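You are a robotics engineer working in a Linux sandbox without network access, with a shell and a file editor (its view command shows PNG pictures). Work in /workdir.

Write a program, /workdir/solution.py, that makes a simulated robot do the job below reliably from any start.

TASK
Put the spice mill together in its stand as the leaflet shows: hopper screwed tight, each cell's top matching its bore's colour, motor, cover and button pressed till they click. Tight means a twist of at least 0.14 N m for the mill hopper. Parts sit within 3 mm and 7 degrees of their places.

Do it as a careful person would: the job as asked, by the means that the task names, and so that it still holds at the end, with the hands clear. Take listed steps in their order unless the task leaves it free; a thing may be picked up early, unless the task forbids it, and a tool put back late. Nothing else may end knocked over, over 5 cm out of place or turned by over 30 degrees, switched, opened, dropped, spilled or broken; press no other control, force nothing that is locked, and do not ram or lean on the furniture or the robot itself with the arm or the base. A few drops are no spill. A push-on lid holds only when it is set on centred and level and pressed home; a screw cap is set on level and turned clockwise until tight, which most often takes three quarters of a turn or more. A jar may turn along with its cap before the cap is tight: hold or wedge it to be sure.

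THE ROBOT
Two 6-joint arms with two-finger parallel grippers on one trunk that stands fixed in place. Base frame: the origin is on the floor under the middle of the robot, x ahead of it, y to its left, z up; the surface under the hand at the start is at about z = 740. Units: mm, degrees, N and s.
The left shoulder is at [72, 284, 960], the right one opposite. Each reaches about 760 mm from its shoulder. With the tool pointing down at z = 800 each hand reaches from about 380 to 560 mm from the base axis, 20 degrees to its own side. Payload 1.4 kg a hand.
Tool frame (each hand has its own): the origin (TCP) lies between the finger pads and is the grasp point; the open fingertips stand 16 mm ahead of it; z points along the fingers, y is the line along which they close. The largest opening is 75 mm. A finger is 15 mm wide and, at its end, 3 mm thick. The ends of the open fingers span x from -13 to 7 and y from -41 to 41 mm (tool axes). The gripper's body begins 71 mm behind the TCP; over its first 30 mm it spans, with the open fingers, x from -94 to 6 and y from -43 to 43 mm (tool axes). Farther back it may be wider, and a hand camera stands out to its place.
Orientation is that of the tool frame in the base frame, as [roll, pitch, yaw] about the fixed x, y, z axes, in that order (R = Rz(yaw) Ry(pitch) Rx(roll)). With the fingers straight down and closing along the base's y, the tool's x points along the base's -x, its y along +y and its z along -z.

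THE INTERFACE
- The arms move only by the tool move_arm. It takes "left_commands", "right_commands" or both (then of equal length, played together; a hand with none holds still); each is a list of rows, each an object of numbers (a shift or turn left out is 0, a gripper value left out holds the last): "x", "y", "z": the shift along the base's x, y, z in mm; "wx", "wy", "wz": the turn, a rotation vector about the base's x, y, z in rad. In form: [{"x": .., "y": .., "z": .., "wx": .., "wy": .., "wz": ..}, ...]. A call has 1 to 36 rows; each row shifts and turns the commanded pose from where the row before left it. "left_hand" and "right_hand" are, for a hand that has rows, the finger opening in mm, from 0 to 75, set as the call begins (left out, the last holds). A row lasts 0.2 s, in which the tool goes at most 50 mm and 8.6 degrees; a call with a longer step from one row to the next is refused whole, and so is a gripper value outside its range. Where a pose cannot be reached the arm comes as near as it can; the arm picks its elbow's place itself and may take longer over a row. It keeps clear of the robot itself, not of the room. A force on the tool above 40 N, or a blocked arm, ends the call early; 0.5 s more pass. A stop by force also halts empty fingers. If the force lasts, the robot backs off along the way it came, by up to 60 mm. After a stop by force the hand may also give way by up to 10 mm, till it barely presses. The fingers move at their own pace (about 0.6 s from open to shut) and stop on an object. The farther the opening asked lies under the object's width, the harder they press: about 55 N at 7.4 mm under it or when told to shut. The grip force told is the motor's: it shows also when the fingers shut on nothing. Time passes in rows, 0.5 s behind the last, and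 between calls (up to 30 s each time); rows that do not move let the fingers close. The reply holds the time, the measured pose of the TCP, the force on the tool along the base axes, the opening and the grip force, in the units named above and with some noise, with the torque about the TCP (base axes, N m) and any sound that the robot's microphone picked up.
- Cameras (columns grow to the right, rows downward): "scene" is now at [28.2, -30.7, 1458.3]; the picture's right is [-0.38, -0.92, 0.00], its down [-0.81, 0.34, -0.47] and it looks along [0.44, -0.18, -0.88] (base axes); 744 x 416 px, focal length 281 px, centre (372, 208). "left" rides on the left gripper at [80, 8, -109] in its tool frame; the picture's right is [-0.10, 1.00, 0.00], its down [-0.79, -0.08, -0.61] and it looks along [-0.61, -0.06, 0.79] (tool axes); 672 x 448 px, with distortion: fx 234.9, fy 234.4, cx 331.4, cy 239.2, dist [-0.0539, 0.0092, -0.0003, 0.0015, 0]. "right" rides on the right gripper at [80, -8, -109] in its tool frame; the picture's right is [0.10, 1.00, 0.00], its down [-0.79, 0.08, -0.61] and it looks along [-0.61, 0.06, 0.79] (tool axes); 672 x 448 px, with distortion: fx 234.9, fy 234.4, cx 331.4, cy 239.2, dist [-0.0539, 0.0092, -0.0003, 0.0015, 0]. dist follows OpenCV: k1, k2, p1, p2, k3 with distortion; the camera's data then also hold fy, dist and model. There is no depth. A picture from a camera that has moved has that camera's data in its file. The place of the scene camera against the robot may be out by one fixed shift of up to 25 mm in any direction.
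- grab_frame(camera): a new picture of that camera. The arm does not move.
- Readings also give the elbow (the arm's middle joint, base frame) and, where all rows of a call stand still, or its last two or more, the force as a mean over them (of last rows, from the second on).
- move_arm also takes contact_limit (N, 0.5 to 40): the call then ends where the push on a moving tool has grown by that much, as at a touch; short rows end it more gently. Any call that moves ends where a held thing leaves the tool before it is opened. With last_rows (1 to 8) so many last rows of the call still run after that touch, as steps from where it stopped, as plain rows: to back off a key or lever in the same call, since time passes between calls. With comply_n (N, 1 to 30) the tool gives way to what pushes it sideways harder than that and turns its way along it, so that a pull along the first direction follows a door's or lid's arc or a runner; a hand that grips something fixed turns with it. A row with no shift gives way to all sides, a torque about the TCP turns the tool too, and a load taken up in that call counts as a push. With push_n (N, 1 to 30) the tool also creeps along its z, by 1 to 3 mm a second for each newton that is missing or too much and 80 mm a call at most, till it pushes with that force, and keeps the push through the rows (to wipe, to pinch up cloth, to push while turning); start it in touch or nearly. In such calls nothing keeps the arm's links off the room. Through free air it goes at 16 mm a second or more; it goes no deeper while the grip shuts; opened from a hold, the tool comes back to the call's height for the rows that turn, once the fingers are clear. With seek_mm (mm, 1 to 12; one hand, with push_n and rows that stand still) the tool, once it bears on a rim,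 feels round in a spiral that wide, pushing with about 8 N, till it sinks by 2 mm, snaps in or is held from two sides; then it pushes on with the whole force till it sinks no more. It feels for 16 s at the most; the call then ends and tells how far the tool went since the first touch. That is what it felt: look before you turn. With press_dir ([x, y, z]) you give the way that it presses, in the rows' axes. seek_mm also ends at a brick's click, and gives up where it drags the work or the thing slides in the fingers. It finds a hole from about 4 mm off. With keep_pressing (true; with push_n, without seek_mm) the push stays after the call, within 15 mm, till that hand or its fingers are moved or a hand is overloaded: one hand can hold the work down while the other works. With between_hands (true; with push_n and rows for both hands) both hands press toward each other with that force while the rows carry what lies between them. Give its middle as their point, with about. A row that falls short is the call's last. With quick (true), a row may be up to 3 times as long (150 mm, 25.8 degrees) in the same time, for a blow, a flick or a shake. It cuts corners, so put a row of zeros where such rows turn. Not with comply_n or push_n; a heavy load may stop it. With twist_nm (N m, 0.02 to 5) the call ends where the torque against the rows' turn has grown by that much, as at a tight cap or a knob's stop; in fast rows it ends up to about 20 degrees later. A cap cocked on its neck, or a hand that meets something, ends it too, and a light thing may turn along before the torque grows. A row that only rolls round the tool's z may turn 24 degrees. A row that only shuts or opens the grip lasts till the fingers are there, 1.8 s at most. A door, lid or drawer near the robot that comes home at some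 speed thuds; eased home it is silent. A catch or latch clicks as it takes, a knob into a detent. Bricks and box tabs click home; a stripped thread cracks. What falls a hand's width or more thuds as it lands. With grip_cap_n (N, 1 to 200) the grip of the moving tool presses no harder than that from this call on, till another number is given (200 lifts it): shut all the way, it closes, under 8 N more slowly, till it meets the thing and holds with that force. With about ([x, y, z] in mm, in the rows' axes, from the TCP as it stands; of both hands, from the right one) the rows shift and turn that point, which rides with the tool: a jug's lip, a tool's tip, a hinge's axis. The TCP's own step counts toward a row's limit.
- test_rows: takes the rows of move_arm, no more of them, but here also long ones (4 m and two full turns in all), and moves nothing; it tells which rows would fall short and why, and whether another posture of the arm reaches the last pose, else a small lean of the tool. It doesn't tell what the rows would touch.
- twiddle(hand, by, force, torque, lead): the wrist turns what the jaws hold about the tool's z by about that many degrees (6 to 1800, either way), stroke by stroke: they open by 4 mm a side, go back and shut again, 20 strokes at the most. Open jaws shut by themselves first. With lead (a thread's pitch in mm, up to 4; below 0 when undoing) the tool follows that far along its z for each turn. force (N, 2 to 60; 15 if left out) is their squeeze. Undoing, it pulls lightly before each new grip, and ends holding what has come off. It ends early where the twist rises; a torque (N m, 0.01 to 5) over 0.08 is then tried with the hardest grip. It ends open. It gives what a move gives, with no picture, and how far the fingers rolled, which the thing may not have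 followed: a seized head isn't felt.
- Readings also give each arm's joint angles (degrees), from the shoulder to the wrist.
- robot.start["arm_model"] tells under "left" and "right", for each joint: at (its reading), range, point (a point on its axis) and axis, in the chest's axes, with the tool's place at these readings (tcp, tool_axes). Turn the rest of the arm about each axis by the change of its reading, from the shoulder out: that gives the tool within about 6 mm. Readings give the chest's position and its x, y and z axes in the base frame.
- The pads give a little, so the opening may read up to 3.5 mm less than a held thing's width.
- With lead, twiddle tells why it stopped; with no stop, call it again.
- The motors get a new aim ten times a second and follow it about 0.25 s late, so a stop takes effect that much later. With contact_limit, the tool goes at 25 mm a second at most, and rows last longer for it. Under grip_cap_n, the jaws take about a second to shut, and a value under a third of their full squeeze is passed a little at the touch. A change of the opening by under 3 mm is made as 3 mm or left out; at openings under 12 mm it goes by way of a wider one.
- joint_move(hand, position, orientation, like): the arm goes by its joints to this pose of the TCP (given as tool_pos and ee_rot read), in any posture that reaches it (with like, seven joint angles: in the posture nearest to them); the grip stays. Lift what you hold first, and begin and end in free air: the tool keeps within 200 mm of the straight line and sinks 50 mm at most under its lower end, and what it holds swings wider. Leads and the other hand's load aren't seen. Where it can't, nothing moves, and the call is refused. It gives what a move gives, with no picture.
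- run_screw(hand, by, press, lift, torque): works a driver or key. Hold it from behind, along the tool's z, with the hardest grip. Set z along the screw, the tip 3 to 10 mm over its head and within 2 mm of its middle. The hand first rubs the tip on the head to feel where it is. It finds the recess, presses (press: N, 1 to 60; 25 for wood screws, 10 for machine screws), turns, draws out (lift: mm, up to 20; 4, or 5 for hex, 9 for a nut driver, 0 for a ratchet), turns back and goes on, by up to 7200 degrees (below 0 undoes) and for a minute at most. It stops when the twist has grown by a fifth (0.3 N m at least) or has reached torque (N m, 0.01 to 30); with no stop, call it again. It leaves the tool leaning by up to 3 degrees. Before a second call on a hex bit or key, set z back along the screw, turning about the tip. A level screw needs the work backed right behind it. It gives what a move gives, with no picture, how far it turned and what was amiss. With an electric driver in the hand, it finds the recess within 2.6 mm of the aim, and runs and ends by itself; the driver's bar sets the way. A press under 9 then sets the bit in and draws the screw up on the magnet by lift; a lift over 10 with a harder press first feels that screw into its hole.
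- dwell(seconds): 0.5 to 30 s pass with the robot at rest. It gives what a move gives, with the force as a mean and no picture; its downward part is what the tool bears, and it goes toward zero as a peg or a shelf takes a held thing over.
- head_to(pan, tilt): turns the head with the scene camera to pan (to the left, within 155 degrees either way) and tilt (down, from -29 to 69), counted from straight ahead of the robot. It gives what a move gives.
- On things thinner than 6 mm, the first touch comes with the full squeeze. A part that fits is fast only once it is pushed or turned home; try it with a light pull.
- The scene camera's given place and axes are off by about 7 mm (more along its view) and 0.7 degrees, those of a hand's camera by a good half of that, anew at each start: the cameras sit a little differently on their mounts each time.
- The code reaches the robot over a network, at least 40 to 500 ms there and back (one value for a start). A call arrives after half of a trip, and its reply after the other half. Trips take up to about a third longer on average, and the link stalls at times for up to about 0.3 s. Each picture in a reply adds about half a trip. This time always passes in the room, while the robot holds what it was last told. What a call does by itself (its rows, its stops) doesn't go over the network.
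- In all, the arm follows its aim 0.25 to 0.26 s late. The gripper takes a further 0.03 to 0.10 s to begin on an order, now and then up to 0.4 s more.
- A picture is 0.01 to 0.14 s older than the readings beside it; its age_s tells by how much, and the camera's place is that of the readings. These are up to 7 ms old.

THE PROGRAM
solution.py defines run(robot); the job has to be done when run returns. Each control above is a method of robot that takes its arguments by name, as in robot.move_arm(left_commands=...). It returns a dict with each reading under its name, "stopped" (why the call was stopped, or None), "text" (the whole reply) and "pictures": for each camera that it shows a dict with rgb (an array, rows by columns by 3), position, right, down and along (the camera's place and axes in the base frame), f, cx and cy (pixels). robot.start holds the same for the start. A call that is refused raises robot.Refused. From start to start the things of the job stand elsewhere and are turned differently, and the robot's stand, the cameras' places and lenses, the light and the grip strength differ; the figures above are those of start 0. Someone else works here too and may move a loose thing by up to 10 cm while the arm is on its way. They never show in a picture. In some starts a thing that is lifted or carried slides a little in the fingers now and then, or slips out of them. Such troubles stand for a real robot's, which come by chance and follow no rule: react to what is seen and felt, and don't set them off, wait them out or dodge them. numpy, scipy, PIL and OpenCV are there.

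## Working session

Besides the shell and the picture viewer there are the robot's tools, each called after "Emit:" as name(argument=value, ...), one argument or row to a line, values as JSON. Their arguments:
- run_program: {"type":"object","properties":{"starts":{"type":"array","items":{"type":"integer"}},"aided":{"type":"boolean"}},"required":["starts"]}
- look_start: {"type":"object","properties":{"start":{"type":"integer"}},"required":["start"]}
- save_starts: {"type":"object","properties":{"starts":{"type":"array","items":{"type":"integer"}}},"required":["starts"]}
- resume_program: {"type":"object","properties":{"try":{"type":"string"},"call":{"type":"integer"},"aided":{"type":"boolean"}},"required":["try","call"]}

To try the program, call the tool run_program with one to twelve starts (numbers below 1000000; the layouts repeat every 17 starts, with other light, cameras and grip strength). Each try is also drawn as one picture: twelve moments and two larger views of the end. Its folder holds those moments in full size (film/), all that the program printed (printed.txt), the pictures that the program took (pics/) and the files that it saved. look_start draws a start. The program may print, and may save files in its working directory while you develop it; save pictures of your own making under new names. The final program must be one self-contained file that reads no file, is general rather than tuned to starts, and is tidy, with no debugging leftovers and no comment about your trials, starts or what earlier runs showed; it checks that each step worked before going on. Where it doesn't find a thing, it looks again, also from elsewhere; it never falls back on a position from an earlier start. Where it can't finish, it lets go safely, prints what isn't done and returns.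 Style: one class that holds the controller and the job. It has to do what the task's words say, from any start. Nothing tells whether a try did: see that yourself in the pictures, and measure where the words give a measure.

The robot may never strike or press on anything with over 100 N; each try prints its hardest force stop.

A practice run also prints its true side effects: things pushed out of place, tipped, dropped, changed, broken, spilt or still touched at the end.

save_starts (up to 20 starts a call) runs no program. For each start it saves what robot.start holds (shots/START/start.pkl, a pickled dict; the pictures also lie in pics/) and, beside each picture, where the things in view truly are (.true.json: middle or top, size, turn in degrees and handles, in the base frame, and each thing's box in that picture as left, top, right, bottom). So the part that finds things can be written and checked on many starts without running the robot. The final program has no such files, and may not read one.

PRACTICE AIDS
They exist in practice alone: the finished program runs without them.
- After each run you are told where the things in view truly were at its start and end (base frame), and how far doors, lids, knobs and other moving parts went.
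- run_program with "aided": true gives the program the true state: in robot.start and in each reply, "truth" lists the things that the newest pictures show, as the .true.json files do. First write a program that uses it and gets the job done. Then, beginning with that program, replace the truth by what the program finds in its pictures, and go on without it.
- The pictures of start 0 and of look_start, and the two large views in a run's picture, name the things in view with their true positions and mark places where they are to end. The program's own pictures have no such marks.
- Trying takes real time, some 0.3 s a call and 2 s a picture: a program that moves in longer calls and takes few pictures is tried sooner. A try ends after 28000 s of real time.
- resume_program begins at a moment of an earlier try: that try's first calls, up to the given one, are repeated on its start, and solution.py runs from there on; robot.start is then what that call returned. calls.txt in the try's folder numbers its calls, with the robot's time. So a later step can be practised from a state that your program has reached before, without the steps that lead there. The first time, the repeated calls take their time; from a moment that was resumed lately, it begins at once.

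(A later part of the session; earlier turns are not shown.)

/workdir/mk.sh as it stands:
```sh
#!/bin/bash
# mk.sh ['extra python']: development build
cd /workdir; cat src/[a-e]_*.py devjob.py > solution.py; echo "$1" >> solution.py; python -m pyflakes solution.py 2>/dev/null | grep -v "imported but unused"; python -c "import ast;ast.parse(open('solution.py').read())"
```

```bash
cd /workdir && cat devjob.py && cat ls.sh lq.sh lg.sh tmp/f.sh tmp/ed.py && cat tmp/drop.py
```

```text
import pickle, json, traceback, time
np.set_printoptions(precision=1,suppress=True,linewidth=200)
NAMES={'mill stand':'stand','mill foot':'foot','grinding cone':'cone','mill hopper':'hopper','motor unit':'motor','battery cell':'cell','mill cover':'cover','mill button':'button'}
RESUME=None; UNTIL=None
LOG=open('log.txt','w')
_print=print
def log(*a): _print(*a,file=LOG,flush=True)
def print(*a): log('PRINT',*a)
class Spy:
    def __init__(s,r): s.r=r; s.start=r.start; s.Refused=r.Refused; s.n=0; s.truth=r.start.get('truth'); s.pic=None; s.k=0
    def __getattr__(s,name):
        def f(**k):
            o=getattr(s.r,name)(**k); s.n+=1
            if name=='grab_frame':
                s.truth=o.get('truth'); s.pic=o['pictures'][k['camera']]; log(f'#{s.n} grab',k['camera'],'pic',s.k); s.k+=1
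                return o
            hs=[h for h in HANDS if h+'_commands' in k or k.get('hand')==h]
            extra=[l.replace('the force on the tool changed by as much as was asked','CONTACT').split(';')[0] for l in o['text'].split('\n') if not l.startswith(('left','right','time_s','chest','head pan','stops so far'))]
            log(f'#{s.n} t{o["time_s"]:.0f}',name if name!='move_arm' else '',' '.join(f"{a.replace('_commands','')}={len(b) if a.endswith('commands') else b}" for a,b in k.items()),
                *[f"{o[h+'_tool_pos']} {o[h+'_ee_rot']} F{o.get(h+'_mean force',o[h+'_ft_force'])} T{o[h+'_torque']} g{o[h+'_finger_gap']}/{o[h+'_grip_force']}".replace(', ',' ') for h in hs],*extra)
            return o
        return f
_fit=fit; FITS=[]
def fit(view,group,guess,spread,others=(),*a,**k):
    r=_fit(view,group,guess,spread,others,*a,**k); FITS.append(dict(cam=view.pose,group=group,guess=guess,spread=spread,others=list(others),pose=r[0],match=r[1],left=r[2]))
    if CUR: CUR['fits'].append(FITS[-1])
    return r
CUR={}; ALL=[]
class Dev(MillJob):
    def true(s,name,pose):
        T=[t for t in s.robot.truth or [] if NAMES.get(t['name'])==kind(name)]
        return min(T,key=lambda t:norm(middle(name,pose)-t['centre'])) if T else None
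    def tr(s,name,pose):
        t=s.true(name,pose); return f"truth {np.array(t['centre'])} t{t['tilt']} y{t['yaw']} est-truth {middle(name,pose)-t['centre']}" if t else ''
    def flush(s):
        if CUR: pickle.dump(CUR,open('p%03d.pkl'%CUR['k'],'wb')); CUR.clear()
    def view(s,hand):
        s.flush(); v=super().view(hand); pic=dict(s.robot.pic); pic['rgb']=cv2.imencode('.png',pic['rgb'])[1] if KEEP else None
        CUR.update(k=s.robot.k-1,pic=pic,pose=v.pose,blind=np.packbits(v.blind),truth=s.robot.truth,things=dict(s.things),load=dict(s.load),mount=s.mount[hand],hand=hand,gap=s.gap(hand),fits=[],step=s.step)
        return v
    def locate(s,hand,view,names):
        old=middle(names[0],s.things[names[0]]); k=len(FITS); m=super().locate(hand,view,names); p=s.things[names[0]]
        log('   locate',hand,names,'m %.2f'%max(f['match'] for f in FITS[k:]),'' if m else 'NOMATCH','moved',middle(names[0],p)-old,'axis',np.degrees(p[:3,2]),s.tr(names[0],p),'err',offset(s.read(hand),s.actual(hand))); return m
    def check_load(s,hand,view):
        old=s.load[hand][1]; m=super().check_load(hand,view); n,pl=s.load[hand]; p=s.held(hand); c=shift(z=HEIGHT[kind(n)]/2)
        log('   load',n,'m %.2f (%.2f %.2f)'%(m,FITS[-2]['match'],FITS[-1]['match']),'change',offset(old@c,pl@c),'axis',np.degrees(p[:3,2]),s.tr(n,p)); return m
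    def compare(s,hand,watcher,*a):
        n=s.load[hand][0]; old=s.held(hand); k=len(FITS); r=super().compare(hand,watcher,*a); p=s.held(hand); b=BENEATH[kind(n)][0]
        d=lower_end(n,p)-lower_end(n,s.seat(n,MOUTH[kind(n)])); t1,t2=s.true(n,p),s.true(b,s.things[b])
        e=(middle(n,p)-middle(b,s.things[b]))-(np.array(t1['centre'])-t2['centre']) if t1 and t2 else ''
        log('   COMPARE',n,'miss',d,'tilt',swing(s.seat(n,0)[:3,2],p[:3,2]),'load change',lower_end(n,p)-lower_end(n,old),'m',np.array([f['match']*100 for f in FITS[k:]]).astype(int),'relerr',e,'true tilt',t1 and t1['tilt']); return r
    def sink(s,hand,depth,*a):
        g=super().sink(hand,depth,*a); log('   SINK needed %.1f gone %.1f'%(depth,g)); return g
    def standing_out(s,hand,name,*a):
        k=len(FITS); r=super().standing_out(hand,name,*a); F=max(FITS[k+1:] or FITS[-1:],key=lambda f:f['match']); x=''
        m=s.true('motor',s.things['motor']) if 'motor' in s.built else None; t=s.true(name,s.things[name])
        if m and name=='motor': x='spin%+.0f'%((heading(s.things[name][:3,0])-m['yaw']-45+90)%180-90)
        elif m and t and kind(name)=='cell': x='ok' if (abs((heading(np.subtract(t['centre'],m['centre']))-m['yaw']-45+90)%180-90)<45)==(t['tilt']<90) else 'WRONGBORE'
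        log('   PROUD',name,r and round(r,1),'m %.2f%s'%(F['match'],x),'tilt %.1f'%angle(F['pose'][:3,2],F['guess'][:3,2]),s.tr(name,s.things[name])); return r
    def detect(s,view,D,names,*a):
        t=time.time(); r=super().detect(view,D,names,*a); log('   DETECT %.0fs'%(time.time()-t),'hand' if view.lens.any() else 'scene','lost',list(s.lost),'; '.join(f"{n} {middle(n,s.things[n])[:2].round()} {s.tr(n,s.things[n]).split('est-truth')[-1]}" for n in names if n in s.things)) if names else 0; return r
    def survey(s,w):
        super().survey(w); pickle.dump((s.robot.pic,s.robot.truth,s.scene_shift,dict(s.things),s.space.astype(np.float16),s.room),open('scene%03d.pkl'%(s.robot.k-1),'wb'))
    def plan(s,name,*a,**k):
        t=time.time(); r=super().plan(name,*a,**k); log('   plan',name,r[0],'pitch %.0f'%np.degrees(np.arctan2(-r[1][2,0],-r[1][2,2])),'yaw %.0f'%heading(-r[1][:3,0]),'%.1fs'%(time.time()-t)); return r
    def do(s,name):
        s.step=name; s.flush(); tag=f'{name}_{s.robot.n}'
        pickle.dump({k:v for k,v in s.__dict__.items() if k not in ('robot','do')}|dict(n=s.robot.n),open(f'state_{tag}.pkl','wb')); log('STEP',tag,'real %.0f cpu %.0f'%(time.time()-T0,time.process_time()))
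        if name==UNTIL: raise SystemExit
        try: return super().do(name)
        except RuntimeError: log('   AT',' < '.join(f.name for f in traceback.extract_tb(__import__('sys').exc_info()[2])[:1:-1])); raise
KEEP=True; T0=time.time()
def run(robot):
    global STEPS
    if RESUME:
        s=Dev.__new__(Dev); s.__dict__.update(pickle.load(open('/workdir/runs/'+RESUME,'rb'))); s.robot=Spy(robot); s.robot.n=s.n; s.state=robot.start; k=STEPS.index(s.step); done=STEPS[:k]; do=s.do
        s.do=lambda n: None if n in done else do(n)
    else: s=Dev(Spy(robot))
    try: s.run()
    except SystemExit: pass
    except Exception: log(traceback.format_exc()); _print(traceback.format_exc()[-300:])
    s.flush(); log('END real %.0f cpu %.0f'%(time.time()-T0,time.process_time())); _print('built',len(s.built))
_st=socket_turned
def socket_turned(view,pose):
    r=_st(view,pose); sight=unit(apply(inv(pose),view.eye)-[0,0,7]); b=np.arange(24)*np.pi/12
    log('   SOCKET %.2f'%sight[2],[round(float(np.median(view.sharp[indices(view,project(view,apply(pose,np.c_[q*np.cos(b),q*np.sin(b),np.full(24,(sight[2]>0)*13.6)])))].mean(1))),1) for q in (2,8.5)],r); return r
#!/bin/bash
python /workdir/ls.py "$@" | awk '{k=$0; gsub(/[0-9]+/,"",k); if (k==p && /!/) {n++} else {if(n) print "   (x" n " more)"; n=0; if (length) print}; p=k}'
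#!/bin/bash
# lq.sh run [width]: the log without the calls
d=$(ls -d /workdir/runs/$1* | head -1); grep -vE '^#' $d/log.txt | sed -E "s/ +/ /g; s/\[ /[/g; s/\. /  /g; s/\.\]/]/g; s/'//g; s/ +/ /g" | cut -c1-${2:-220}
#!/bin/bash
# lg.sh run from to [width]: the whole log between two calls
d=$(ls -d /workdir/runs/$1* | head -1); awk -v a=$2 -v b=$3 '/^#/{n=substr($1,2)+0} n>=a&&n<=b' $d/log.txt | sed -E "s/ +/ /g; s/\[ /[/g; s/\.0([] ])/\1/g; s/\. /  /g; s/\.\]/]/g; s/'//g; s/ +/ /g" | cut -c1-${4:-220}
f () 
{ 
    ./lg.sh $1 $2 $3 220 | grep -vE "grab|^ *AT|STEP|right_hand=75 \[1|left_hand=75 \[1" | sed -E 's/ T\[[^]]*\]//; s/err \[.*//; s/ t[0-9]+ (l|r)/ \1/' | cut -c1-${4:-170}
}
def edit(path, *pairs):
    s=open(path).read()
    for a,b in zip(pairs[::2],pairs[1::2]):
        assert s.count(a)==1,(s.count(a),a)
        s=s.replace(a,b)
    open(path,'w').write(s)
def method(path,name,text):
    "replace a method/function"
    import re
    s=open(path).read()
    m=re.search(r'^( *)def '+name+r'\(.*?(?=^\1(?:def |# -{5})|^\S|\Z)' if text.startswith(' ') else r'^()def '+name+r'\(.*?(?=^\n\n\S|\Z)',s,re.S|re.M); assert m,name
    tail='\n' if text.startswith(' ') and m.end()<len(s) else ''
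    open(path,'w').write(s[:m.start()]+text.rstrip('\n')+'\n'+tail+s[m.end():])
B,C,D,E=('/workdir/src/'+n for n in ('b_vis.py','c_find.py','d_plan.py','e_job.py'))
PARTS=globals().get('PARTS',['button','foot','hopper','cone','motor','cell0','cover','cell2','button'])
def go(s):
    rng=np.random.default_rng(int(abs(s.robot.start['left_tool_pos'][0]*10+s.robot.start['right_tool_pos'][1]*1000))+globals().get('SEED',0))
    if not s.attempt(s.do,'stand'): return
    def target(name):
        P=s.things['stand']@shift(z=LET_GO[kind(name)]); return P if end_up(name)>0 else P@shift(z=50)@turn(x=180)
    def get(name,check):
        s.step=name; s.flush(); tag=f'{name}_{s.robot.n}'
        pickle.dump({k:v for k,v in s.__dict__.items() if k not in ('robot','do','top')}|dict(n=s.robot.n),open(f'state_{tag}.pkl','wb')); log('STEP',tag)
        try:
            if name not in s.lost and not any(s.load.values()): s.survey(name)
            if not check:
                if name in s.lost: s.find(name)
                if not any(s.load.values()): s.take(name,target(name))
                return
            hand,tool=s.fetch(name,target(name)); s.travel(hand,shift(z=45)@tool,3); s.check_load(hand,s.view(hand))
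            t=s.true(name,s.held(hand)); good=t and abs(t['tilt']-90+90*end_up(name))<8 and norm(middle(name,s.held(hand))-t['centre'])<20
            log('RESULT',name,'ok' if good else 'BAD',s.failures,t and t['tilt'])
        except RuntimeError: log('   AT',' < '.join(f.name for f in traceback.extract_tb(__import__('sys').exc_info()[2])[:0:-1])); raise
    def drop(name):
        hand=next(h for h in HANDS if s.load[h])
        for _ in range(300):
            a=s.actual(hand); p=np.array([rng.uniform(300,540),rng.uniform(-200,200),740+rng.uniform(70,150)])
            T=moved(a,np.r_[p-a[:3,3],0,0,bearing(hand,p)-bearing(hand,a[:3,3])]); T=moved(T,np.r_[0,0,0,rng.normal(0,22,3)])
            if norm(p[:2]-s.things['stand'][:2,3])>90 and s.strain(hand,T[None],75)[0]<2: break
        s.travel(hand,T); log('DROP',name,p.round())
        s.play(hand,[shift(*rng.normal(0,8,2),3)@s.read(hand)],2,**{hand+'_hand':75.})
        try: s.note_slip(hand)
        except RuntimeError: pass
    bad=set()
    for name in PARTS:
        if name in bad: continue
        s.top=lambda: LET_GO[kind(name)]+10
        if not (s.attempt(get,name,False) and s.attempt(lambda: any(s.load.values()) and drop(name)) and s.attempt(get,name,True)): log('RESULT',name,'FAILED'); bad.add(name)
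        s.attempt(s.withdraw)
Dev.run=go
```

```bash
cd /workdir && mkdir -p old/src_v6 && cp src/*.py old/src_v6/ && ./mk.sh && tail -3 solution.py | cut -c1-100
```

```text
    r=_st(view,pose); sight=unit(apply(inv(pose),view.eye)-[0,0,7]); b=np.arange(24)*np.pi/12
    log('   SOCKET %.2f'%sight[2],[round(float(np.median(view.sharp[indices(view,project(view,apply(
```

Emit:
run_program(
  starts=[17,20,24,26,27,28,33,22],
  aided=true,
)

```text
start 17: the program ran to its end; ended at 1097 s after 522 calls; force stops 0; side effects: none; picture: runs/044_start17/film.png
truly, at the start (base frame, mm): mill stand middle [375.0, -142.0, 751.0], turned 112.0 degrees; mill foot middle [668.0, -267.0, 762.0], turned 116.0 degrees; grinding cone middle [421.0, -452.0, 773.0], turned 97.0 degrees; battery cell middle [259.0, -291.0, 755.0], turned -104.0 degrees; battery cell middle [251.0, -324.0, 755.0], turned -104.0 degrees; battery cell middle [243.0, -357.0, 755.0], turned -104.0 degrees; battery cell middle [235.0, -390.0, 755.0], turned -104.0 degrees; mill hopper middle [397.0, -377.0, 760.0], turned 115.0 degrees; motor unit middle [538.0, -232.0, 769.0], turned -101.0 degrees; mill cover middle [326.0, -532.0, 765.0], turned -109.0 degrees; mill button middle [409.0, -586.0, 747.0], turned -30.0 degrees; cell rest middle [247.0, -341.0, 747.0], turned -104.0 degrees; whipping paddle middle [103.0, -576.0, 769.0], turned -120.0 degrees; processor lid middle [237.0, -682.0, 765.0], turned 135.0 degrees; spice mill leaflet middle [649.0, -538.0, 873.0], turned -134.0 degrees; drive spindle middle [12.0, -624.0, 777.0], turned -135.0 degrees
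truly, at the end (base frame, mm): mill stand middle [344.0, -69.0, 751.0], turned 87.0 degrees; mill foot middle [344.0, -70.0, 770.0], turned 96.0 degrees; grinding cone middle [344.0, -70.0, 793.0], turned 173.0 degrees; mill hopper middle [344.0, -70.0, 804.0], turned -15.0 degrees; motor unit middle [344.0, -70.0, 846.0], turned -76.0 degrees; mill cover middle [344.0, -70.0, 869.0], turned 123.0 degrees; mill button middle [344.0, -70.0, 909.0], turned 59.0 degrees; whipping paddle middle [103.0, -576.0, 769.0], turned -120.0 degrees; drive spindle middle [12.0, -624.0, 777.0], turned -135.0 degrees; processor base middle [38.0, -775.0, 807.0], turned -135.0 degrees; processor lid middle [237.0, -682.0, 765.0], turned 135.0 degrees; paddle knob middle [-35.0, -672.0, 748.0], turned 135.0 degrees; cell rest middle [245.0, -337.0, 747.0], turned -105.0 degrees; food pusher middle [-84.0, -721.0, 767.0], turned -135.0 degrees
built 11

start 20: the program ran to its end; ended at 1090 s after 492 calls; force stops 0; side effects: none; picture: runs/044_start20/film.png
truly, at the start (base frame, mm): mill stand middle [615.0, 106.0, 751.0], turned -17.0 degrees; mill foot middle [597.0, -120.0, 762.0], turned -29.0 degrees; grinding cone middle [331.0, 270.0, 773.0], turned 163.0 degrees; battery cell middle [492.0, 16.0, 755.0], turned -95.0 degrees; battery cell middle [489.0, -18.0, 755.0], turned -95.0 degrees; battery cell middle [486.0, -52.0, 755.0], turned -95.0 degrees; battery cell middle [483.0, -86.0, 755.0], turned -95.0 degrees; mill hopper middle [541.0, 228.0, 760.0], turned 3.0 degrees; motor unit middle [355.0, 185.0, 769.0], turned 57.0 degrees; mill cover middle [354.0, -65.0, 765.0], turned 165.0 degrees; mill button middle [497.0, 110.0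, 747.0], turned 0.0 degrees; drive spindle middle [450.0, -383.0, 777.0], turned -90.0 degrees; paddle knob middle [450.0, -450.0, 748.0], turned 180.0 degrees; food pusher middle [450.0, -519.0, 767.0], turned -90.0 degrees; whipping paddle middle [480.0, -285.0, 769.0], turned -75.0 degrees; processor base middle [575.0, -471.0, 807.0], turned -90.0 degrees
truly, at the end (base frame, mm): mill stand middle [319.0, 69.0, 751.0], turned -42.0 degrees; mill foot middle [318.0, 70.0, 770.0], turned 12.0 degrees; mill hopper middle [318.0, 70.0, 804.0], turned 154.0 degrees; motor unit middle [318.0, 70.0, 846.0], turned 7.0 degrees; mill cover middle [318.0, 70.0, 869.0], turned -139.0 degrees; mill button middle [318.0, 70.0, 909.0], turned -28.0 degrees; food pusher middle [450.0, -519.0, 767.0], turned -90.0 degrees; paddle knob middle [450.0, -450.0, 748.0], turned 180.0 degrees; drive spindle middle [450.0, -383.0, 777.0], turned -90.0 degrees
built 11

start 24: the program ran to its end; ended at 1100 s after 556 calls; force stops 0; side effects: none; picture: runs/044_start24/film.png
truly, at the start (base frame, mm): mill stand middle [309.0, -106.0, 751.0], turned 19.0 degrees; mill foot middle [408.0, 201.0, 762.0], turned 124.0 degrees; grinding cone middle [614.0, 122.0, 773.0], turned 110.0 degrees; battery cell middle [446.0, -29.0, 755.0], turned -70.0 degrees; battery cell middle [457.0, -61.0, 755.0], turned -70.0 degrees; battery cell middle [469.0, -92.0, 755.0], turned -70.0 degrees; battery cell middle [481.0, -124.0, 755.0], turned -70.0 degrees; mill hopper middle [579.0, -54.0, 760.0], turned -105.0 degrees; motor unit middle [588.0, 32.0, 769.0], turned 97.0 degrees; mill cover middle [646.0, -241.0, 765.0], turned -22.0 degrees; mill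 button middle [552.0, -165.0, 747.0], turned -61.0 degrees; drive spindle middle [450.0, -483.0, 777.0], turned -90.0 degrees; food pusher middle [450.0, -619.0, 767.0], turned -90.0 degrees; paddle knob middle [450.0, -550.0, 748.0], turned 180.0 degrees; whipping paddle middle [480.0, -385.0, 769.0], turned -75.0 degrees; cell rest middle [463.0, -76.0, 747.0], turned -70.0 degrees
truly, at the end (base frame, mm): mill stand middle [324.0, 64.0, 751.0], turned -2.0 degrees; mill foot middle [324.0, 65.0, 770.0], turned 56.0 degrees; mill hopper middle [324.0, 65.0, 804.0], turned 97.0 degrees; motor unit middle [324.0, 65.0, 846.0], turned 85.0 degrees; mill cover middle [324.0, 65.0, 869.0], turned -119.0 degrees; mill button middle [324.0, 65.0, 909.0], turned 30.0 degrees; drive spindle middle [450.0, -483.0, 777.0], turned -90.0 degrees; food pusher middle [450.0, -619.0, 767.0], turned -90.0 degrees; paddle knob middle [450.0, -550.0, 748.0], turned 180.0 degrees
built 11

start 26: the program ran to its end; ended at 1490 s after 622 calls; force stops 0; side effects: none; picture: runs/044_start26/film.png
truly, at the start (base frame, mm): mill stand middle [581.0, 42.0, 751.0], turned -18.0 degrees; mill foot middle [361.0, 164.0, 762.0], turned -70.0 degrees; grinding cone middle [445.0, 279.0, 773.0], turned 75.0 degrees; battery cell middle [456.0, 59.0, 755.0], turned -120.0 degrees; battery cell middle [439.0, 29.0, 755.0], turned -120.0 degrees; battery cell middle [422.0, 0.0, 755.0], turned -120.0 degrees; battery cell middle [405.0, -29.0, 755.0], turned -120.0 degrees; mill hopper middle [676.0, 174.0, 760.0], turned -8.0 degrees; motor unit middle [516.0, -237.0, 769.0], turned -82.0 degrees; mill cover middle [499.0, 197.0, 765.0], turned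 -161.0 degrees; mill button middle [546.0, -97.0, 747.0], turned -96.0 degrees; cell rest middle [431.0, 15.0, 747.0], turned -120.0 degrees; whipping paddle middle [480.0, -335.0, 769.0], turned -75.0 degrees
truly, at the end (base frame, mm): mill stand middle [321.0, 55.0, 751.0], turned -52.0 degrees; mill foot middle [321.0, 55.0, 770.0], turned -88.0 degrees; mill hopper middle [321.0, 55.0, 804.0], turned 143.0 degrees; motor unit middle [321.0, 55.0, 846.0], turned -49.0 degrees; mill cover middle [321.0, 55.0, 869.0], turned 117.0 degrees; mill button middle [321.0, 55.0, 909.0], turned -91.0 degrees; food pusher middle [450.0, -569.0, 767.0], turned -90.0 degrees; drive spindle middle [450.0, -433.0, 777.0], turned -90.0 degrees; paddle knob middle [450.0, -500.0, 748.0], turned 180.0 degrees
built 11

start 27: the program ran to its end; ended at 1052 s after 525 calls; force stops 0; side effects: none; picture: runs/044_start27/film.png
truly, at the start (base frame, mm): mill stand middle [470.0, 41.0, 751.0], turned 109.0 degrees; mill foot middle [566.0, 154.0, 762.0], turned -81.0 degrees; grinding cone middle [678.0, 6.0, 773.0], turned -16.0 degrees; battery cell middle [446.0, -65.0, 755.0], turned -85.0 degrees; battery cell middle [449.0, -98.0, 755.0], turned -85.0 degrees; battery cell middle [452.0, -132.0, 755.0], turned -85.0 degrees; battery cell middle [454.0, -166.0, 755.0], turned -85.0 degrees; mill hopper middle [569.0, -117.0, 760.0], turned 89.0 degrees; motor unit middle [608.0, 11.0, 769.0], turned 109.0 degrees; mill cover middle [595.0, -222.0, 765.0], turned -119.0 degrees; mill button middle [344.0, -121.0, 747.0], turned 76.0 degrees; cell rest middle [450.0, -115.0, 747.0], turned -85.0 degrees; whipping paddle middle [480.0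, -385.0, 769.0], turned -75.0 degrees; drive spindle middle [450.0, -483.0, 777.0], turned -90.0 degrees; processor lid middle [650.0, -365.0, 765.0], turned 180.0 degrees; paddle knob middle [450.0, -550.0, 748.0], turned 180.0 degrees
truly, at the end (base frame, mm): mill stand middle [321.0, 55.0, 751.0], turned 71.0 degrees; mill foot middle [321.0, 55.0, 770.0], turned -105.0 degrees; grinding cone middle [321.0, 56.0, 793.0], turned -43.0 degrees; mill hopper middle [321.0, 55.0, 804.0], turned -105.0 degrees; motor unit middle [321.0, 55.0, 846.0], turned 94.0 degrees; mill cover middle [321.0, 55.0, 869.0], turned -125.0 degrees; mill button middle [321.0, 55.0, 909.0], turned 96.0 degrees; drive spindle middle [450.0, -483.0, 777.0], turned -90.0 degrees; food pusher middle [450.0, -619.0, 767.0], turned -90.0 degrees; paddle knob middle [450.0, -550.0, 748.0], turned 180.0 degrees
built 11

start 28: the program ran to its end; ended at 1286 s after 577 calls; force stops 0; side effects: none; picture: runs/044_start28/film.png
truly, at the start (base frame, mm): mill stand middle [647.0, -17.0, 751.0], turned 89.0 degrees; mill foot middle [389.0, 160.0, 762.0], turned -147.0 degrees; grinding cone middle [532.0, 219.0, 773.0], turned -12.0 degrees; battery cell middle [463.0, -89.0, 755.0], turned -108.0 degrees; battery cell middle [453.0, -121.0, 755.0], turned -108.0 degrees; battery cell middle [442.0, -153.0, 755.0], turned -108.0 degrees; battery cell middle [432.0, -186.0, 755.0], turned -108.0 degrees; mill hopper middle [669.0, 163.0, 760.0], turned 83.0 degrees; motor unit middle [577.0, -135.0, 769.0], turned -150.0 degrees; mill cover middle [589.0, -238.0, 765.0], turned -77.0 degrees; mill button middle [445.0, 81.0, 747.0], turned 55.0 degrees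; drive spindle middle [450.0, -483.0, 777.0], turned -90.0 degrees; paddle knob middle [450.0, -550.0, 748.0], turned 180.0 degrees; food pusher middle [450.0, -619.0, 767.0], turned -90.0 degrees; whipping paddle middle [480.0, -385.0, 769.0], turned -75.0 degrees; processor base middle [575.0, -571.0, 807.0], turned -90.0 degrees
truly, at the end (base frame, mm): mill stand middle [318.0, -50.0, 751.0], turned 108.0 degrees; mill foot middle [318.0, -51.0, 770.0], turned -146.0 degrees; grinding cone middle [317.0, -51.0, 793.0], turned -113.0 degrees; mill hopper middle [318.0, -51.0, 804.0], turned -159.0 degrees; motor unit middle [318.0, -51.0, 846.0], turned 103.0 degrees; mill cover middle [318.0, -51.0, 869.0], turned -90.0 degrees; mill button middle [318.0, -51.0, 909.0], turned -6.0 degrees; drive spindle middle [450.0, -483.0, 777.0], turned -90.0 degrees; food pusher middle [450.0, -619.0, 767.0], turned -90.0 degrees; paddle knob middle [450.0, -550.0, 748.0], turned 180.0 degrees
built 11

start 33: the program ran to its end; ended at 1048 s after 563 calls; force stops 0; side effects: none; picture: runs/044_start33/film.png
truly, at the start (base frame, mm): mill stand middle [390.0, 84.0, 751.0], turned -112.0 degrees; mill foot middle [593.0, -15.0, 762.0], turned 179.0 degrees; grinding cone middle [564.0, 186.0, 773.0], turned -58.0 degrees; battery cell middle [361.0, -46.0, 755.0], turned -61.0 degrees; battery cell middle [377.0, -76.0, 755.0], turned -61.0 degrees; battery cell middle [394.0, -105.0, 755.0], turned -61.0 degrees; battery cell middle [411.0, -135.0, 755.0], turned -61.0 degrees; mill hopper middle [551.0, 78.0, 760.0], turned -129.0 degrees; motor unit middle [663.0, -134.0, 769.0], turned -47.0 degrees; mill cover middle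 [658.0, 152.0, 765.0], turned -11.0 degrees; mill button middle [667.0, 0.0, 747.0], turned -96.0 degrees; cell rest middle [386.0, -91.0, 747.0], turned -61.0 degrees; whipping paddle middle [480.0, -385.0, 769.0], turned -75.0 degrees; drive spindle middle [450.0, -483.0, 777.0], turned -90.0 degrees
truly, at the end (base frame, mm): mill stand middle [339.0, 93.0, 751.0], turned -57.0 degrees; mill foot middle [339.0, 94.0, 770.0], turned -146.0 degrees; mill hopper middle [339.0, 94.0, 804.0], turned -3.0 degrees; motor unit middle [339.0, 94.0, 846.0], turned 15.0 degrees; mill cover middle [339.0, 94.0, 869.0], turned 68.0 degrees; mill button middle [339.0, 94.0, 909.0], turned -107.0 degrees; drive spindle middle [450.0, -483.0, 777.0], turned -90.0 degrees; food pusher middle [450.0, -619.0, 767.0], turned -90.0 degrees; paddle knob middle [450.0, -550.0, 748.0], turned 180.0 degrees
built 11

start 22: the program ran to its end; ended at 1087 s after 528 calls; force stops 0; side effects: none; picture: runs/044_start22/film.png
truly, at the start (base frame, mm): mill stand middle [533.0, 283.0, 751.0], turned 14.0 degrees; mill foot middle [638.0, 102.0, 762.0], turned 137.0 degrees; grinding cone middle [597.0, -10.0, 773.0], turned -45.0 degrees; battery cell middle [451.0, 83.0, 755.0], turned -105.0 degrees; battery cell middle [443.0, 50.0, 755.0], turned -105.0 degrees; battery cell middle [434.0, 17.0, 755.0], turned -105.0 degrees; battery cell middle [425.0, -16.0, 755.0], turned -105.0 degrees; mill hopper middle [308.0, 130.0, 760.0], turned -58.0 degrees; motor unit middle [547.0, 66.0, 769.0], turned 69.0 degrees; mill cover middle [586.0, -189.0, 765.0], turned 92.0 degrees; mill button middle [490.0, 162.0, 747.0], turned -164.0 degrees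; drive spindle middle [500.0, -433.0, 777.0], turned -90.0 degrees; cell rest middle [438.0, 34.0, 747.0], turned -105.0 degrees; paddle knob middle [500.0, -500.0, 748.0], turned 180.0 degrees; whipping paddle middle [530.0, -335.0, 769.0], turned -75.0 degrees; food pusher middle [500.0, -569.0, 767.0], turned -90.0 degrees
truly, at the end (base frame, mm): mill stand middle [319.0, -66.0, 751.0], turned -45.0 degrees; mill foot middle [319.0, -66.0, 770.0], turned 72.0 degrees; grinding cone middle [318.0, -67.0, 793.0], turned -122.0 degrees; mill hopper middle [319.0, -66.0, 804.0], turned 68.0 degrees; motor unit middle [319.0, -66.0, 846.0], turned 65.0 degrees; mill cover middle [319.0, -66.0, 869.0], turned -112.0 degrees; mill button middle [319.0, -66.0, 909.0], turned -175.0 degrees
built 11
```

```bash
cd /workdir && ./ls.sh 044 | sed -E 's/ proud / p/g; s/ t0//g'|cut -c1-200
```

```text
== 044_start17
stand_0: L20
foot_30: R38 c2 sink-0 p0.1/0.77 z770
cone_62: R20 c1 sink-1 p0.4/0.79 z793
hopper_92: R20 c4 sink-0 p4.6/0.76 z809 p1.0/0.65 z804
motor_167: R20 c1 sink-0 p1.4/0.78spin+1 z847
cell0_208: R0 R-20 c3 sink+0 p-0.4/0.77ok z870
cell1_256: R0 R-30 c3 sink+0 p-0.4/0.80ok z870
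cell2_307: R0 R-20 R-30 c4 sink-0 p0.2/0.71ok z866 t180
cell3_363: R0 R-40 c3 sink-1 pNone/0.69ok z866 t180 p-0.5/0.91ok z866 t180
cover_412: R10 d[] R0 R-30 R-20 c2 sink+2 p1.6/0.71 z870
button_472: R38 c3 sink+0 p2.0/0.83 z911
END real 1173 cpu 126
== 044_start20
stand_0: L30
foot_28: D[motor] R30 c2 sink-0 p-0.5/0.62 z770
cone_65: L20 c1 sink-1 p-0.2/0.73 z793
hopper_92: L20 c2 sink+0 p5.1/0.61 z809 p0.2/0.60 z804
motor_158: L20 c1 sink-1 p2.4/0.74spin-2 z847
cell0_197: R20 R-30 c2 sink-0 p0.6/0.65ok z870
cell1_240: R10 R-30 R-20 c2 sink+0 p0.2/0.55ok z870
cell2_286: L20 L-40 L-30 c5 sink-1 pNone/0.64ok z866 t180 p0.1/0.72ok z866 t180
cell3_342: R10 R-30 R-20 c4 sink-1 pNone/0.58ok z866 t180 p0.3/0.79ok z866 t180
cover_394: R-20 c2 sink+0 p1.6/0.72 z870
button_438: L20 c3 sink+2 p2.2/0.75 z911
END real 1167 cpu 126
== 044_start22
stand_0: L20
foot_27: L38 c2 sink-1 p0.1/0.65 z770
cone_54: L38 c2 sink-0 p0.2/0.77 z793
hopper_85: R20 c4 sink-0 p4.9/0.66 z809 p1.0/0.60 z804
motor_173: L20 L30 c1 sink-0 p1.6/0.68spin+1 z847
cell0_213: L0 L-30 L-20 c2 sink+0 p0.2/0.71ok z870
cell1_256: L10 L-20 L-30 c3 sink-1 p0.0/0.68ok z870
cell2_314: L10 L-30 c4 sink-1 p0.7/0.66ok z866 t180
cell3_370: L10 L-30 L-20 c3 sink-1 pNone/0.67ok z866 t180 p-0.5/0.60ok z866 t180
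cover_422: #427 <plan<plan<take<fetch<insert> ! no way to grasp the cover.
cover_427: R-20 c3 sink+1 p1.5/0.70 z870
button_476: L20 c3 sink+1 p2.1/0.86 z911
END real 1203 cpu 153
== 044_start24
stand_0: L20
foot_29: L20 c1 sink-1 p0.1/0.78 z770
cone_52: L30 c1 sink-1 p0.3/0.65 z793
hopper_77: R30 c2 sink+0 p4.6/0.68 z809 p-0.1/0.65 z804
motor_148: L30 c2 sink-0 p1.3/0.65spin+2 z847
cell0_195: R10 R-30 c3 sink+0 p0.2/0.67ok z870
cell1_251: R10 R0 R-30 c4 sink+0 p0.2/0.76ok z870
cell2_311: R0 R10 R-30 R-40 #338 <take<fetch<insert> ! the fingers did not close on the cell.
cell2_338: R-20 R-40 #349 <take<fetch<insert> ! the fingers did not close on the cell.
cell2_349: R-40 R-20 c4 sink+0 p0.6/0.66ok z866 t180
cell3_386: R0 R-20 R-30 c3 sink-1 p-0.6/0.79ok z866 t180
cover_441: R30 R-20 c3 sink+1 p2.2/0.85 z870
button_511: R20 R30 c3 sink+1 p2.2/0.81 z911
END real 1202 cpu 148
== 044_start26
stand_0: L30
foot_27: L20 c1 sink-0 p0.2/0.77 z770
cone_53: L20 c1 sink-1 p0.2/0.65 z793
hopper_82: L45 c3 sink+0 p4.8/0.67 z809 p-0.2/0.65 z804
motor_151: R20 #164 <note_slip<play<follow<travel<insert> ! the motor slipped out of the fingers.
motor_164: D[motor] R20 R30 R-20 c1 sink-1 p2.7/0.73spin-0 z847
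cell0_222: R10 R-30 #250 <take<fetch<insert> ! the fingers did not close on the cell.
cell0_250: D[cell3] R-20 R-30 #260 <take<fetch<insert> ! the fingers did not close on the cell.
cell0_260: R-20 R-30 #270 <take<fetch<insert> ! the fingers did not close on the cell.
cell0_270: R-30 #280 <take<fetch<insert> ! the fingers did not close on the cell.
cell0_280: R-20 c4 sink+0 p0.4/0.54ok z870
cell1_317: L10 L-30 c2 sink+1 p0.1/0.76ok z870
cell2_362: R10 R0 R-30 R-20 #393 <note_slip<play<follow<travel<insert> ! the cell slipped out of the fingers.
cell2_393: D[cell2] #399 <plan<plan<take<fetch<insert> ! no way to grasp the cell.
cell2_399: L20 #406 <plan<plan<take<fetch<insert> ! no way to grasp the cell.
cell2_406: L30 L10 L-30 L-20 c3 sink+0 p0.2/0.68ok z866 t180
cell3_462: R10 R-30 c4 sink-0 pNone/0.64ok z866 t180 p0.5/0.73ok z866 t180
cover_519: L10 L0 L-30 c2 sink+1 p1.4/0.63 z870
button_578: R20 c3 sink+2 p2.3/0.58 z911
END real 1503 cpu 204
== 044_start27
stand_0: D[cone] L20
foot_27: L20 c1 sink-0 p0.2/0.73 z770
cone_52: L55 c2 sink-1 p0.3/0.66 z793
hopper_86: R20 c2 sink+0 p5.0/0.65 z809 p-0.0/0.62 z804
motor_156: L38 c1 sink-6 c1 sink+0 p1.4/0.72spin+2 z847
cell0_206: R0 R-30 R-20 c2 sink-0 p-0.1/0.61ok z870
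cell1_249: R0 R10 R-30 c3 sink-0 p-0.2/0.69ok z870
cell2_305: R0 R-30 c3 sink-1 p1.6/0.59ok z866 t180
cell3_356: R0 R-40 c2 sink-1 pNone/0.62ok z866 t180 p-0.2/0.83ok z866 t180
cover_403: R30 R20 R-30 c4 sink+3 p1.6/0.70 z870
button_480: L20 c3 sink+2 p2.3/0.78 z911
END real 1159 cpu 113
== 044_start28
stand_0: R45
foot_30: L20 #42 <note_slip<play<line<take<fetch<insert> ! the foot slipped out of the fingers.
foot_42: L30 L20 c1 sink-1 p0.2/0.70 z770
cone_68: L20 c2 sink-0 p0.3/0.65 z793
hopper_98: L38 c4 sink-3 c3 sink+1 p5.4/0.66 z809 p0.9/0.52 z804
motor_199: R30 #212 <note_slip<play<follow<travel<insert> ! the motor slipped out of the fingers.
motor_212: D[motor] R-10 R-20 c1 sink-0 p2.5/0.70spin-2 z847
cell0_252: R0 R-30 c3 sink-1 p0.3/0.57ok z870
cell1_301: R0 R-30 c3 sink+0 p0.5/0.64ok z870
cell2_354: R0 R10 R-30 #381 <note_slip<play<line<take<fetch<insert> ! the cell slipped out of the fingers.
cell2_381: D[cell2] R-30 c5 sink+1 pNone/0.64ok z866 t180 p0.3/0.76ok z866 t180
cell3_427: R10 R0 R-30 c4 sink+1 p0.6/0.69ok z866 t180
cover_479: #484 <plan<plan<take<fetch<insert> ! no way to grasp the cover.
cover_484: R-20 R-30 c2 sink+2 p1.7/0.77 z870
button_528: L20 c3 sink-1 pNone/0.32 z914 t28 p0.2/0.67 z914 t28
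END real 1388 cpu 201
== 044_start33
stand_0: L20
foot_28: R38 c2 sink-0 p-0.2/0.69 z770
cone_59: L20 c1 sink-1 p0.2/0.73 z793
hopper_84: L20 c3 sink-0 p4.6/0.68 z809 p-0.1/0.56 z804
motor_164: R45 c3 sink+0 p1.8/0.70spin+2 z847
cell0_212: R10 R-30 c5 sink+1 p-0.3/0.62ok z870
cell1_268: R0 R-30 c4 sink-2 p-0.3/0.72ok z870
cell2_326: R0 R-30 c3 sink-2 p1.6/0.62ok z866 t180
cell3_384: R0 R-30 c4 sink-1 pNone/0.61ok z866 t180 p0.1/0.86ok z866 t180
cover_445: L40 d[cover] #450 <expect<take<fetch<insert> ! the cover is not where it seemed to be.
cover_450: L50 L20 c2 sink+2 p1.5/0.60 z870
button_510: L50 c3 sink-0 p2.2/0.86 z911
END real 1179 cpu 141
```

View /workdir/runs/044_start26/film.png

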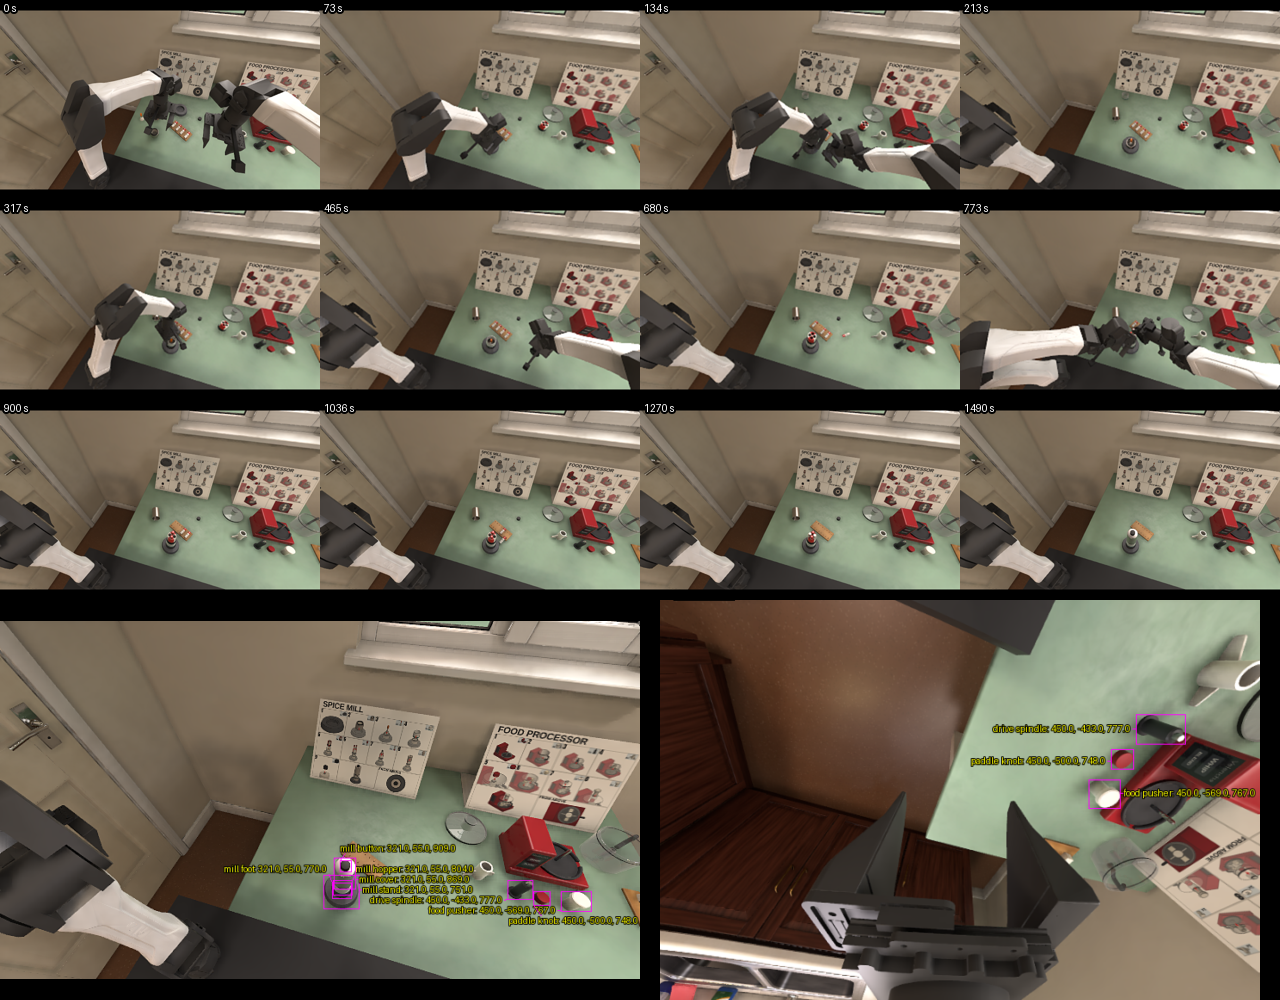

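```bash
cd /workdir && source tmp/f.sh; f 044_start26 228 290 200
```

```text
#228 right=3 [444 32 835.2] [179.7 7.5 -27.3] F[-1 -2 -0.7] g75.0/0.1
#229 right=5 right_hand=30 [441.2 33.2 806.6] [179.9 7.8 -27.6] F[0.43 0.1 0] g30.4/0.2
 locate right [cell0] m 0.80 moved [-0.5 0.6 0.1] axis [50.1 -27.7 0 ] truth [439 29 755] t90 y-120 est-truth [-4.8 -7.2 0 ] 
#231 right=3 [439.5 35.1 788.8] [179.8 7.8 -27.9] F[-1.2 -2.2 0.7] g30.4/0.1
#232 right=9 contact_limit=12 [438.1 35.5 768.3] [179.7 7.6 -27.7] F[0.9 0 3] g30.4/0.1
#233 right=1 right_hand=0 [438.7 36.1 768.2] [179.9 7.6 -27.7] F[0.62 0.09 2.06] g12.7/59.6
#234 right=3 [437.5 35.2 776.9] [179.5 7.7 -27.7] F[0.9 -0.5 -0.6] g12.7/60.0
#235 right=7 [440.8 33.4 823.9] [179.5 7.7 -28] F[0.56 0.62 -0.56] g12.7/59.4
 load cell0 m 0.70 (0.70 0.71) change [0.5 0.3 0.4 -0 -0.2 -0.2] axis [50 -28 -0.2] truth [439 28 810] t90 y-120 est-truth [-2 -8.7 0.3]
#237 right=31 [438 -137.3 800.2] [-179 12.3 128.5] F[1.7 0.1 -0.2] g12.7/60.0
#238 right=4 [439.2 -138.5 769.5] [180 12.5 127.3] F[-1.5 -0.2 0.4] g12.7/59.8
#239 right=13 contact_limit=4 [439.7 -138 756.5] [180 12.5 127.2] F[0.4 -0.6 -0.5] g12.7/60.2 stopped in row 11 (right hand): CONTACT
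#240 right=1 right_hand=22 [441.5 -136.6 756.6] [179.5 12.5 127.1] F[-0.01 -0.11 0.75] g21.7/0.0
#241 right=4 [438.1 -136.9 773.7] [-179.6 12.4 127.5] F[0.4 0.1 0.2] g21.7/0.1
#242 right=7 right_hand=75 [435.4 -134 824] [-179.9 12.4 127.5] F[-0.18 -0.46 -0.45] g75.0/0.1
 plan cell0 right pitch -30 yaw 126 0.0s
#243 right=29 right_hand=75 [417.8 -100.7 830.8] [-178.9 -31.8 -53.7] F[-0.83 -0.85 0.24] g75.0/0.0
 locate right [cell0] m 0.89 moved [-1.2 -0 0 ] axis [-34 46.1 -0 ] truth [440 -141 747] t90 y35 est-truth [-0.2 -9.1 0 ] 
 plan cell0 right pitch -30 yaw 126 0.0s
#245 right=6 right_hand=30 [420.5 -107.4 802.2] [-179.7 -32.4 -52.2] F[-0.47 -0.07 0.3] g30.3/0.1
 locate right [cell0] m 0.89 moved [0.7 -0.5 -0 ] axis [-33.6 46.4 -0 ] truth [440 -141 747] t90 y35 est-truth [0.5 -9.6 -0 ] 
#247 right=3 [424.8 -113.3 782.1] [179.9 -32.4 -52.5] F[-0.3 -0.4 -0.2] g30.3/0.0
#248 right=8 contact_limit=12 [428.3 -114.5 769.5] [179.9 -32.4 -52.5] F[-1.3 0.1 3.4] g30.2/0.1 stopped in row 8 (right hand): CONTACT
#249 right=1 right_hand=30 [428.3 -114.5 769.5] [-180 -32.4 -52.5] F[-0.61 0.22 3.63] g30.2/0.0
#250 right=5 [417.6 -103.8 827.1] [-179.9 -32.5 -52.6] F[-0.5 0.4 -1.4] g30.3/0.1
PRINT Trouble: the fingers did not close on the cell.
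 DETECT 0s scene lost [cell3] cell1 [457 55] [1.2 -2.7 0 ]; cell2 [406 -33] [1.7 -3.2 0 ]; cell0 [441 -143] [1.1 -2.4 -0 ]
 DETECT 14s scene lost [] cell3 [423 -3] [1.6 -2.3 0 ]
 plan cell0 right pitch -20 yaw 124 0.0s
#253 right=32 right_hand=75 [423 -99.4 830.9] [-179.6 -22 -55.4] F[-0.53 -0.45 0.47] g75.0/0.0
 locate right [cell0] m 0.90 moved [-1.2 -6.8 -0 ] axis [-33.8 46.3 0 ] truth [440 -141 747] t90 y35 est-truth [-0.2 -9.2 -0 ] 
 plan cell0 right pitch -30 yaw 126 0.0s
#255 right=6 right_hand=30 [422.8 -109 801] [-179.9 -32.1 -52.1] F[0.05 -0.08 0.36] g30.4/0.0
 locate right [cell0] m 0.86 moved [-0 0.9 -0 ] axis [-33.8 46.2 0 ] truth [440 -141 747] t90 y35 est-truth [-0.2 -8.3 -0.1] 
#257 right=3 [423.7 -110.6 782.7] [-179.8 -32.5 -52.4] F[-0.1 -0.2 -0.3] g30.4/0.1
#258 right=9 contact_limit=12 [428.1 -113.1 768.7] [-179.7 -32.1 -52.5] F[-0.6 -0.5 3.5] g30.4/0.1 stopped in row 9 (right hand): CONTACT
#259 right=1 right_hand=30 [428.1 -113.1 768.7] [-179.7 -32.1 -52.5] F[-0.47 0.06 2.99] g30.4/0.1
#260 right=5 [417.2 -101.4 826.5] [-180 -32.2 -52.2] F[0.4 1 -0.1] g30.4/0.1
PRINT Trouble: the fingers did not close on the cell.
 DETECT 0s scene lost [] cell1 [458 55] [0.7 -2.4 0 ]; cell3 [423 -5] [0.3 -4.1 0 ]
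 plan cell0 right pitch -20 yaw 126 0.0s
#263 right=32 right_hand=75 [420.1 -105.6 830.6] [180 -21.8 -53.1] F[-0.66 -0.36 0.14] g75.0/0.1
 locate right [cell0] m 0.90 moved [0.3 -1.5 -0 ] axis [-33.7 46.3 0 ] truth [440 -141 747] t90 y35 est-truth [0.1 -9.8 -0.1] 
 plan cell0 right pitch -30 yaw 126 0.0s
#265 right=6 right_hand=30 [423.2 -109 801.3] [180 -32.3 -52.1] F[-0.21 -0.51 0.16] g29.9/0.0
 locate right [cell0] m 0.88 moved [-0.2 1 -0 ] axis [-33.8 46.3 0 ] truth [440 -141 747] t90 y35 est-truth [-0.2 -8.7 -0.1] 
#267 right=3 [424.6 -110.1 783.9] [-180 -32.3 -52.5] F[-0.5 -0.1 0.2] g29.9/0.1
#268 right=9 contact_limit=12 [426.4 -112.6 768.7] [-179.3 -32 -53.1] F[-0.5 0.1 2.7] g29.8/0 stopped in row 9 (right hand): CONTACT
#269 right=1 right_hand=30 [426.5 -112.5 768.7] [-179.2 -32 -53.1] F[-0.52 -0.24 2.92] g29.8/0.0
#270 right=5 [417.1 -101.9 826.5] [-179.9 -32.2 -52.4] F[0.9 0.3 0.2] g29.9/0.1
PRINT Trouble: the fingers did not close on the cell.
 plan cell0 right pitch -30 yaw 126 0.0s
#273 right=33 right_hand=75 [415.8 -99.6 830.1] [-179.6 -31.5 -53.7] F[-0.75 -0.89 0.43] g75.0/0.1
 locate right [cell0] m 0.89 moved [0.4 -2.2 0 ] axis [-33.4 46.5 0 ] truth [440 -141 747] t90 y35 est-truth [0.3 -10.9 -0.1] 
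 plan cell0 right pitch -30 yaw 126 0.0s
#275 right=6 right_hand=30 [422.3 -109.1 800.8] [-179.8 -31.7 -52.5] F[-0.29 -0.39 0.31] g30.4/0.0
 locate right [cell0] m 0.89 moved [0.2 0.1 0 ] axis [-33.4 46.6 0 ] truth [440 -141 747] t90 y35 est-truth [0.5 -10.8 -0 ] 
#277 right=3 [424.9 -111.6 783.7] [179.9 -32.2 -52.5] F[-0.9 -0.3 1] g30.4/0.1
#278 right=9 contact_limit=12 [427.8 -115.1 769.1] [-179.6 -32.4 -52.9] F[-0.8 -0.6 2.6] g30.4/0.1 stopped in row 9 (right hand): CONTACT
#279 right=1 right_hand=30 [427.9 -115.1 769.1] [-179.6 -32.4 -52.9] F[-0.79 -0.18 3.06] g30.4/0.0
#280 right=5 [419 -103.6 828.2] [-179.7 -32.4 -52.6] F[0.7 1.6 -0.2] g30.4/0.2
PRINT Trouble: the fingers did not close on the cell.
 plan cell0 right pitch -20 yaw 126 0.1s
#283 right=32 right_hand=75 [422.6 -107.4 830.5] [-179.7 -22.3 -53.9] F[-1.32 -0.7 0.48] g75.0/0.0
 locate right [cell0] m 0.88 moved [-0.3 -0.2 -0 ] axis [-33.8 46.2 0 ] truth [440 -141 747] t90 y35 est-truth [0.2 -11 -0.1] 
 plan cell0 right pitch -20 yaw 126 0.0s
#285 right=6 right_hand=30 [425.3 -114.3 801.6] [-179.4 -22.2 -52.2] F[-0.18 0.35 0.72] g30.3/0.1
 locate right [cell0] m 0.89 moved [0.3 0.2 -0 ] axis [-33.5 46.5 0 ] truth [440 -141 747] t90 y35 est-truth [0.4 -10.8 -0.1] 
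#287 right=3 [426.9 -115.7 782.4] [179.7 -22.3 -52.2] F[-1.2 -1 -0.2] g30.3/0.0
#288 right=9 contact_limit=12 [430.4 -119.2 762.2] [180 -22.3 -52.9] F[-2.7 1.3 3] g30.4/0.6
#289 right=1 right_hand=0 [429.7 -120.1 762.1] [179.9 -22.4 -52.9] F[-1.62 0.71 3.21] g12.7/59.5
#290 right=3 [430.9 -120.2 773.9] [-179.9 -22.4 -53.1] F[1.6 1 -1.1] g12.7/60.0
```

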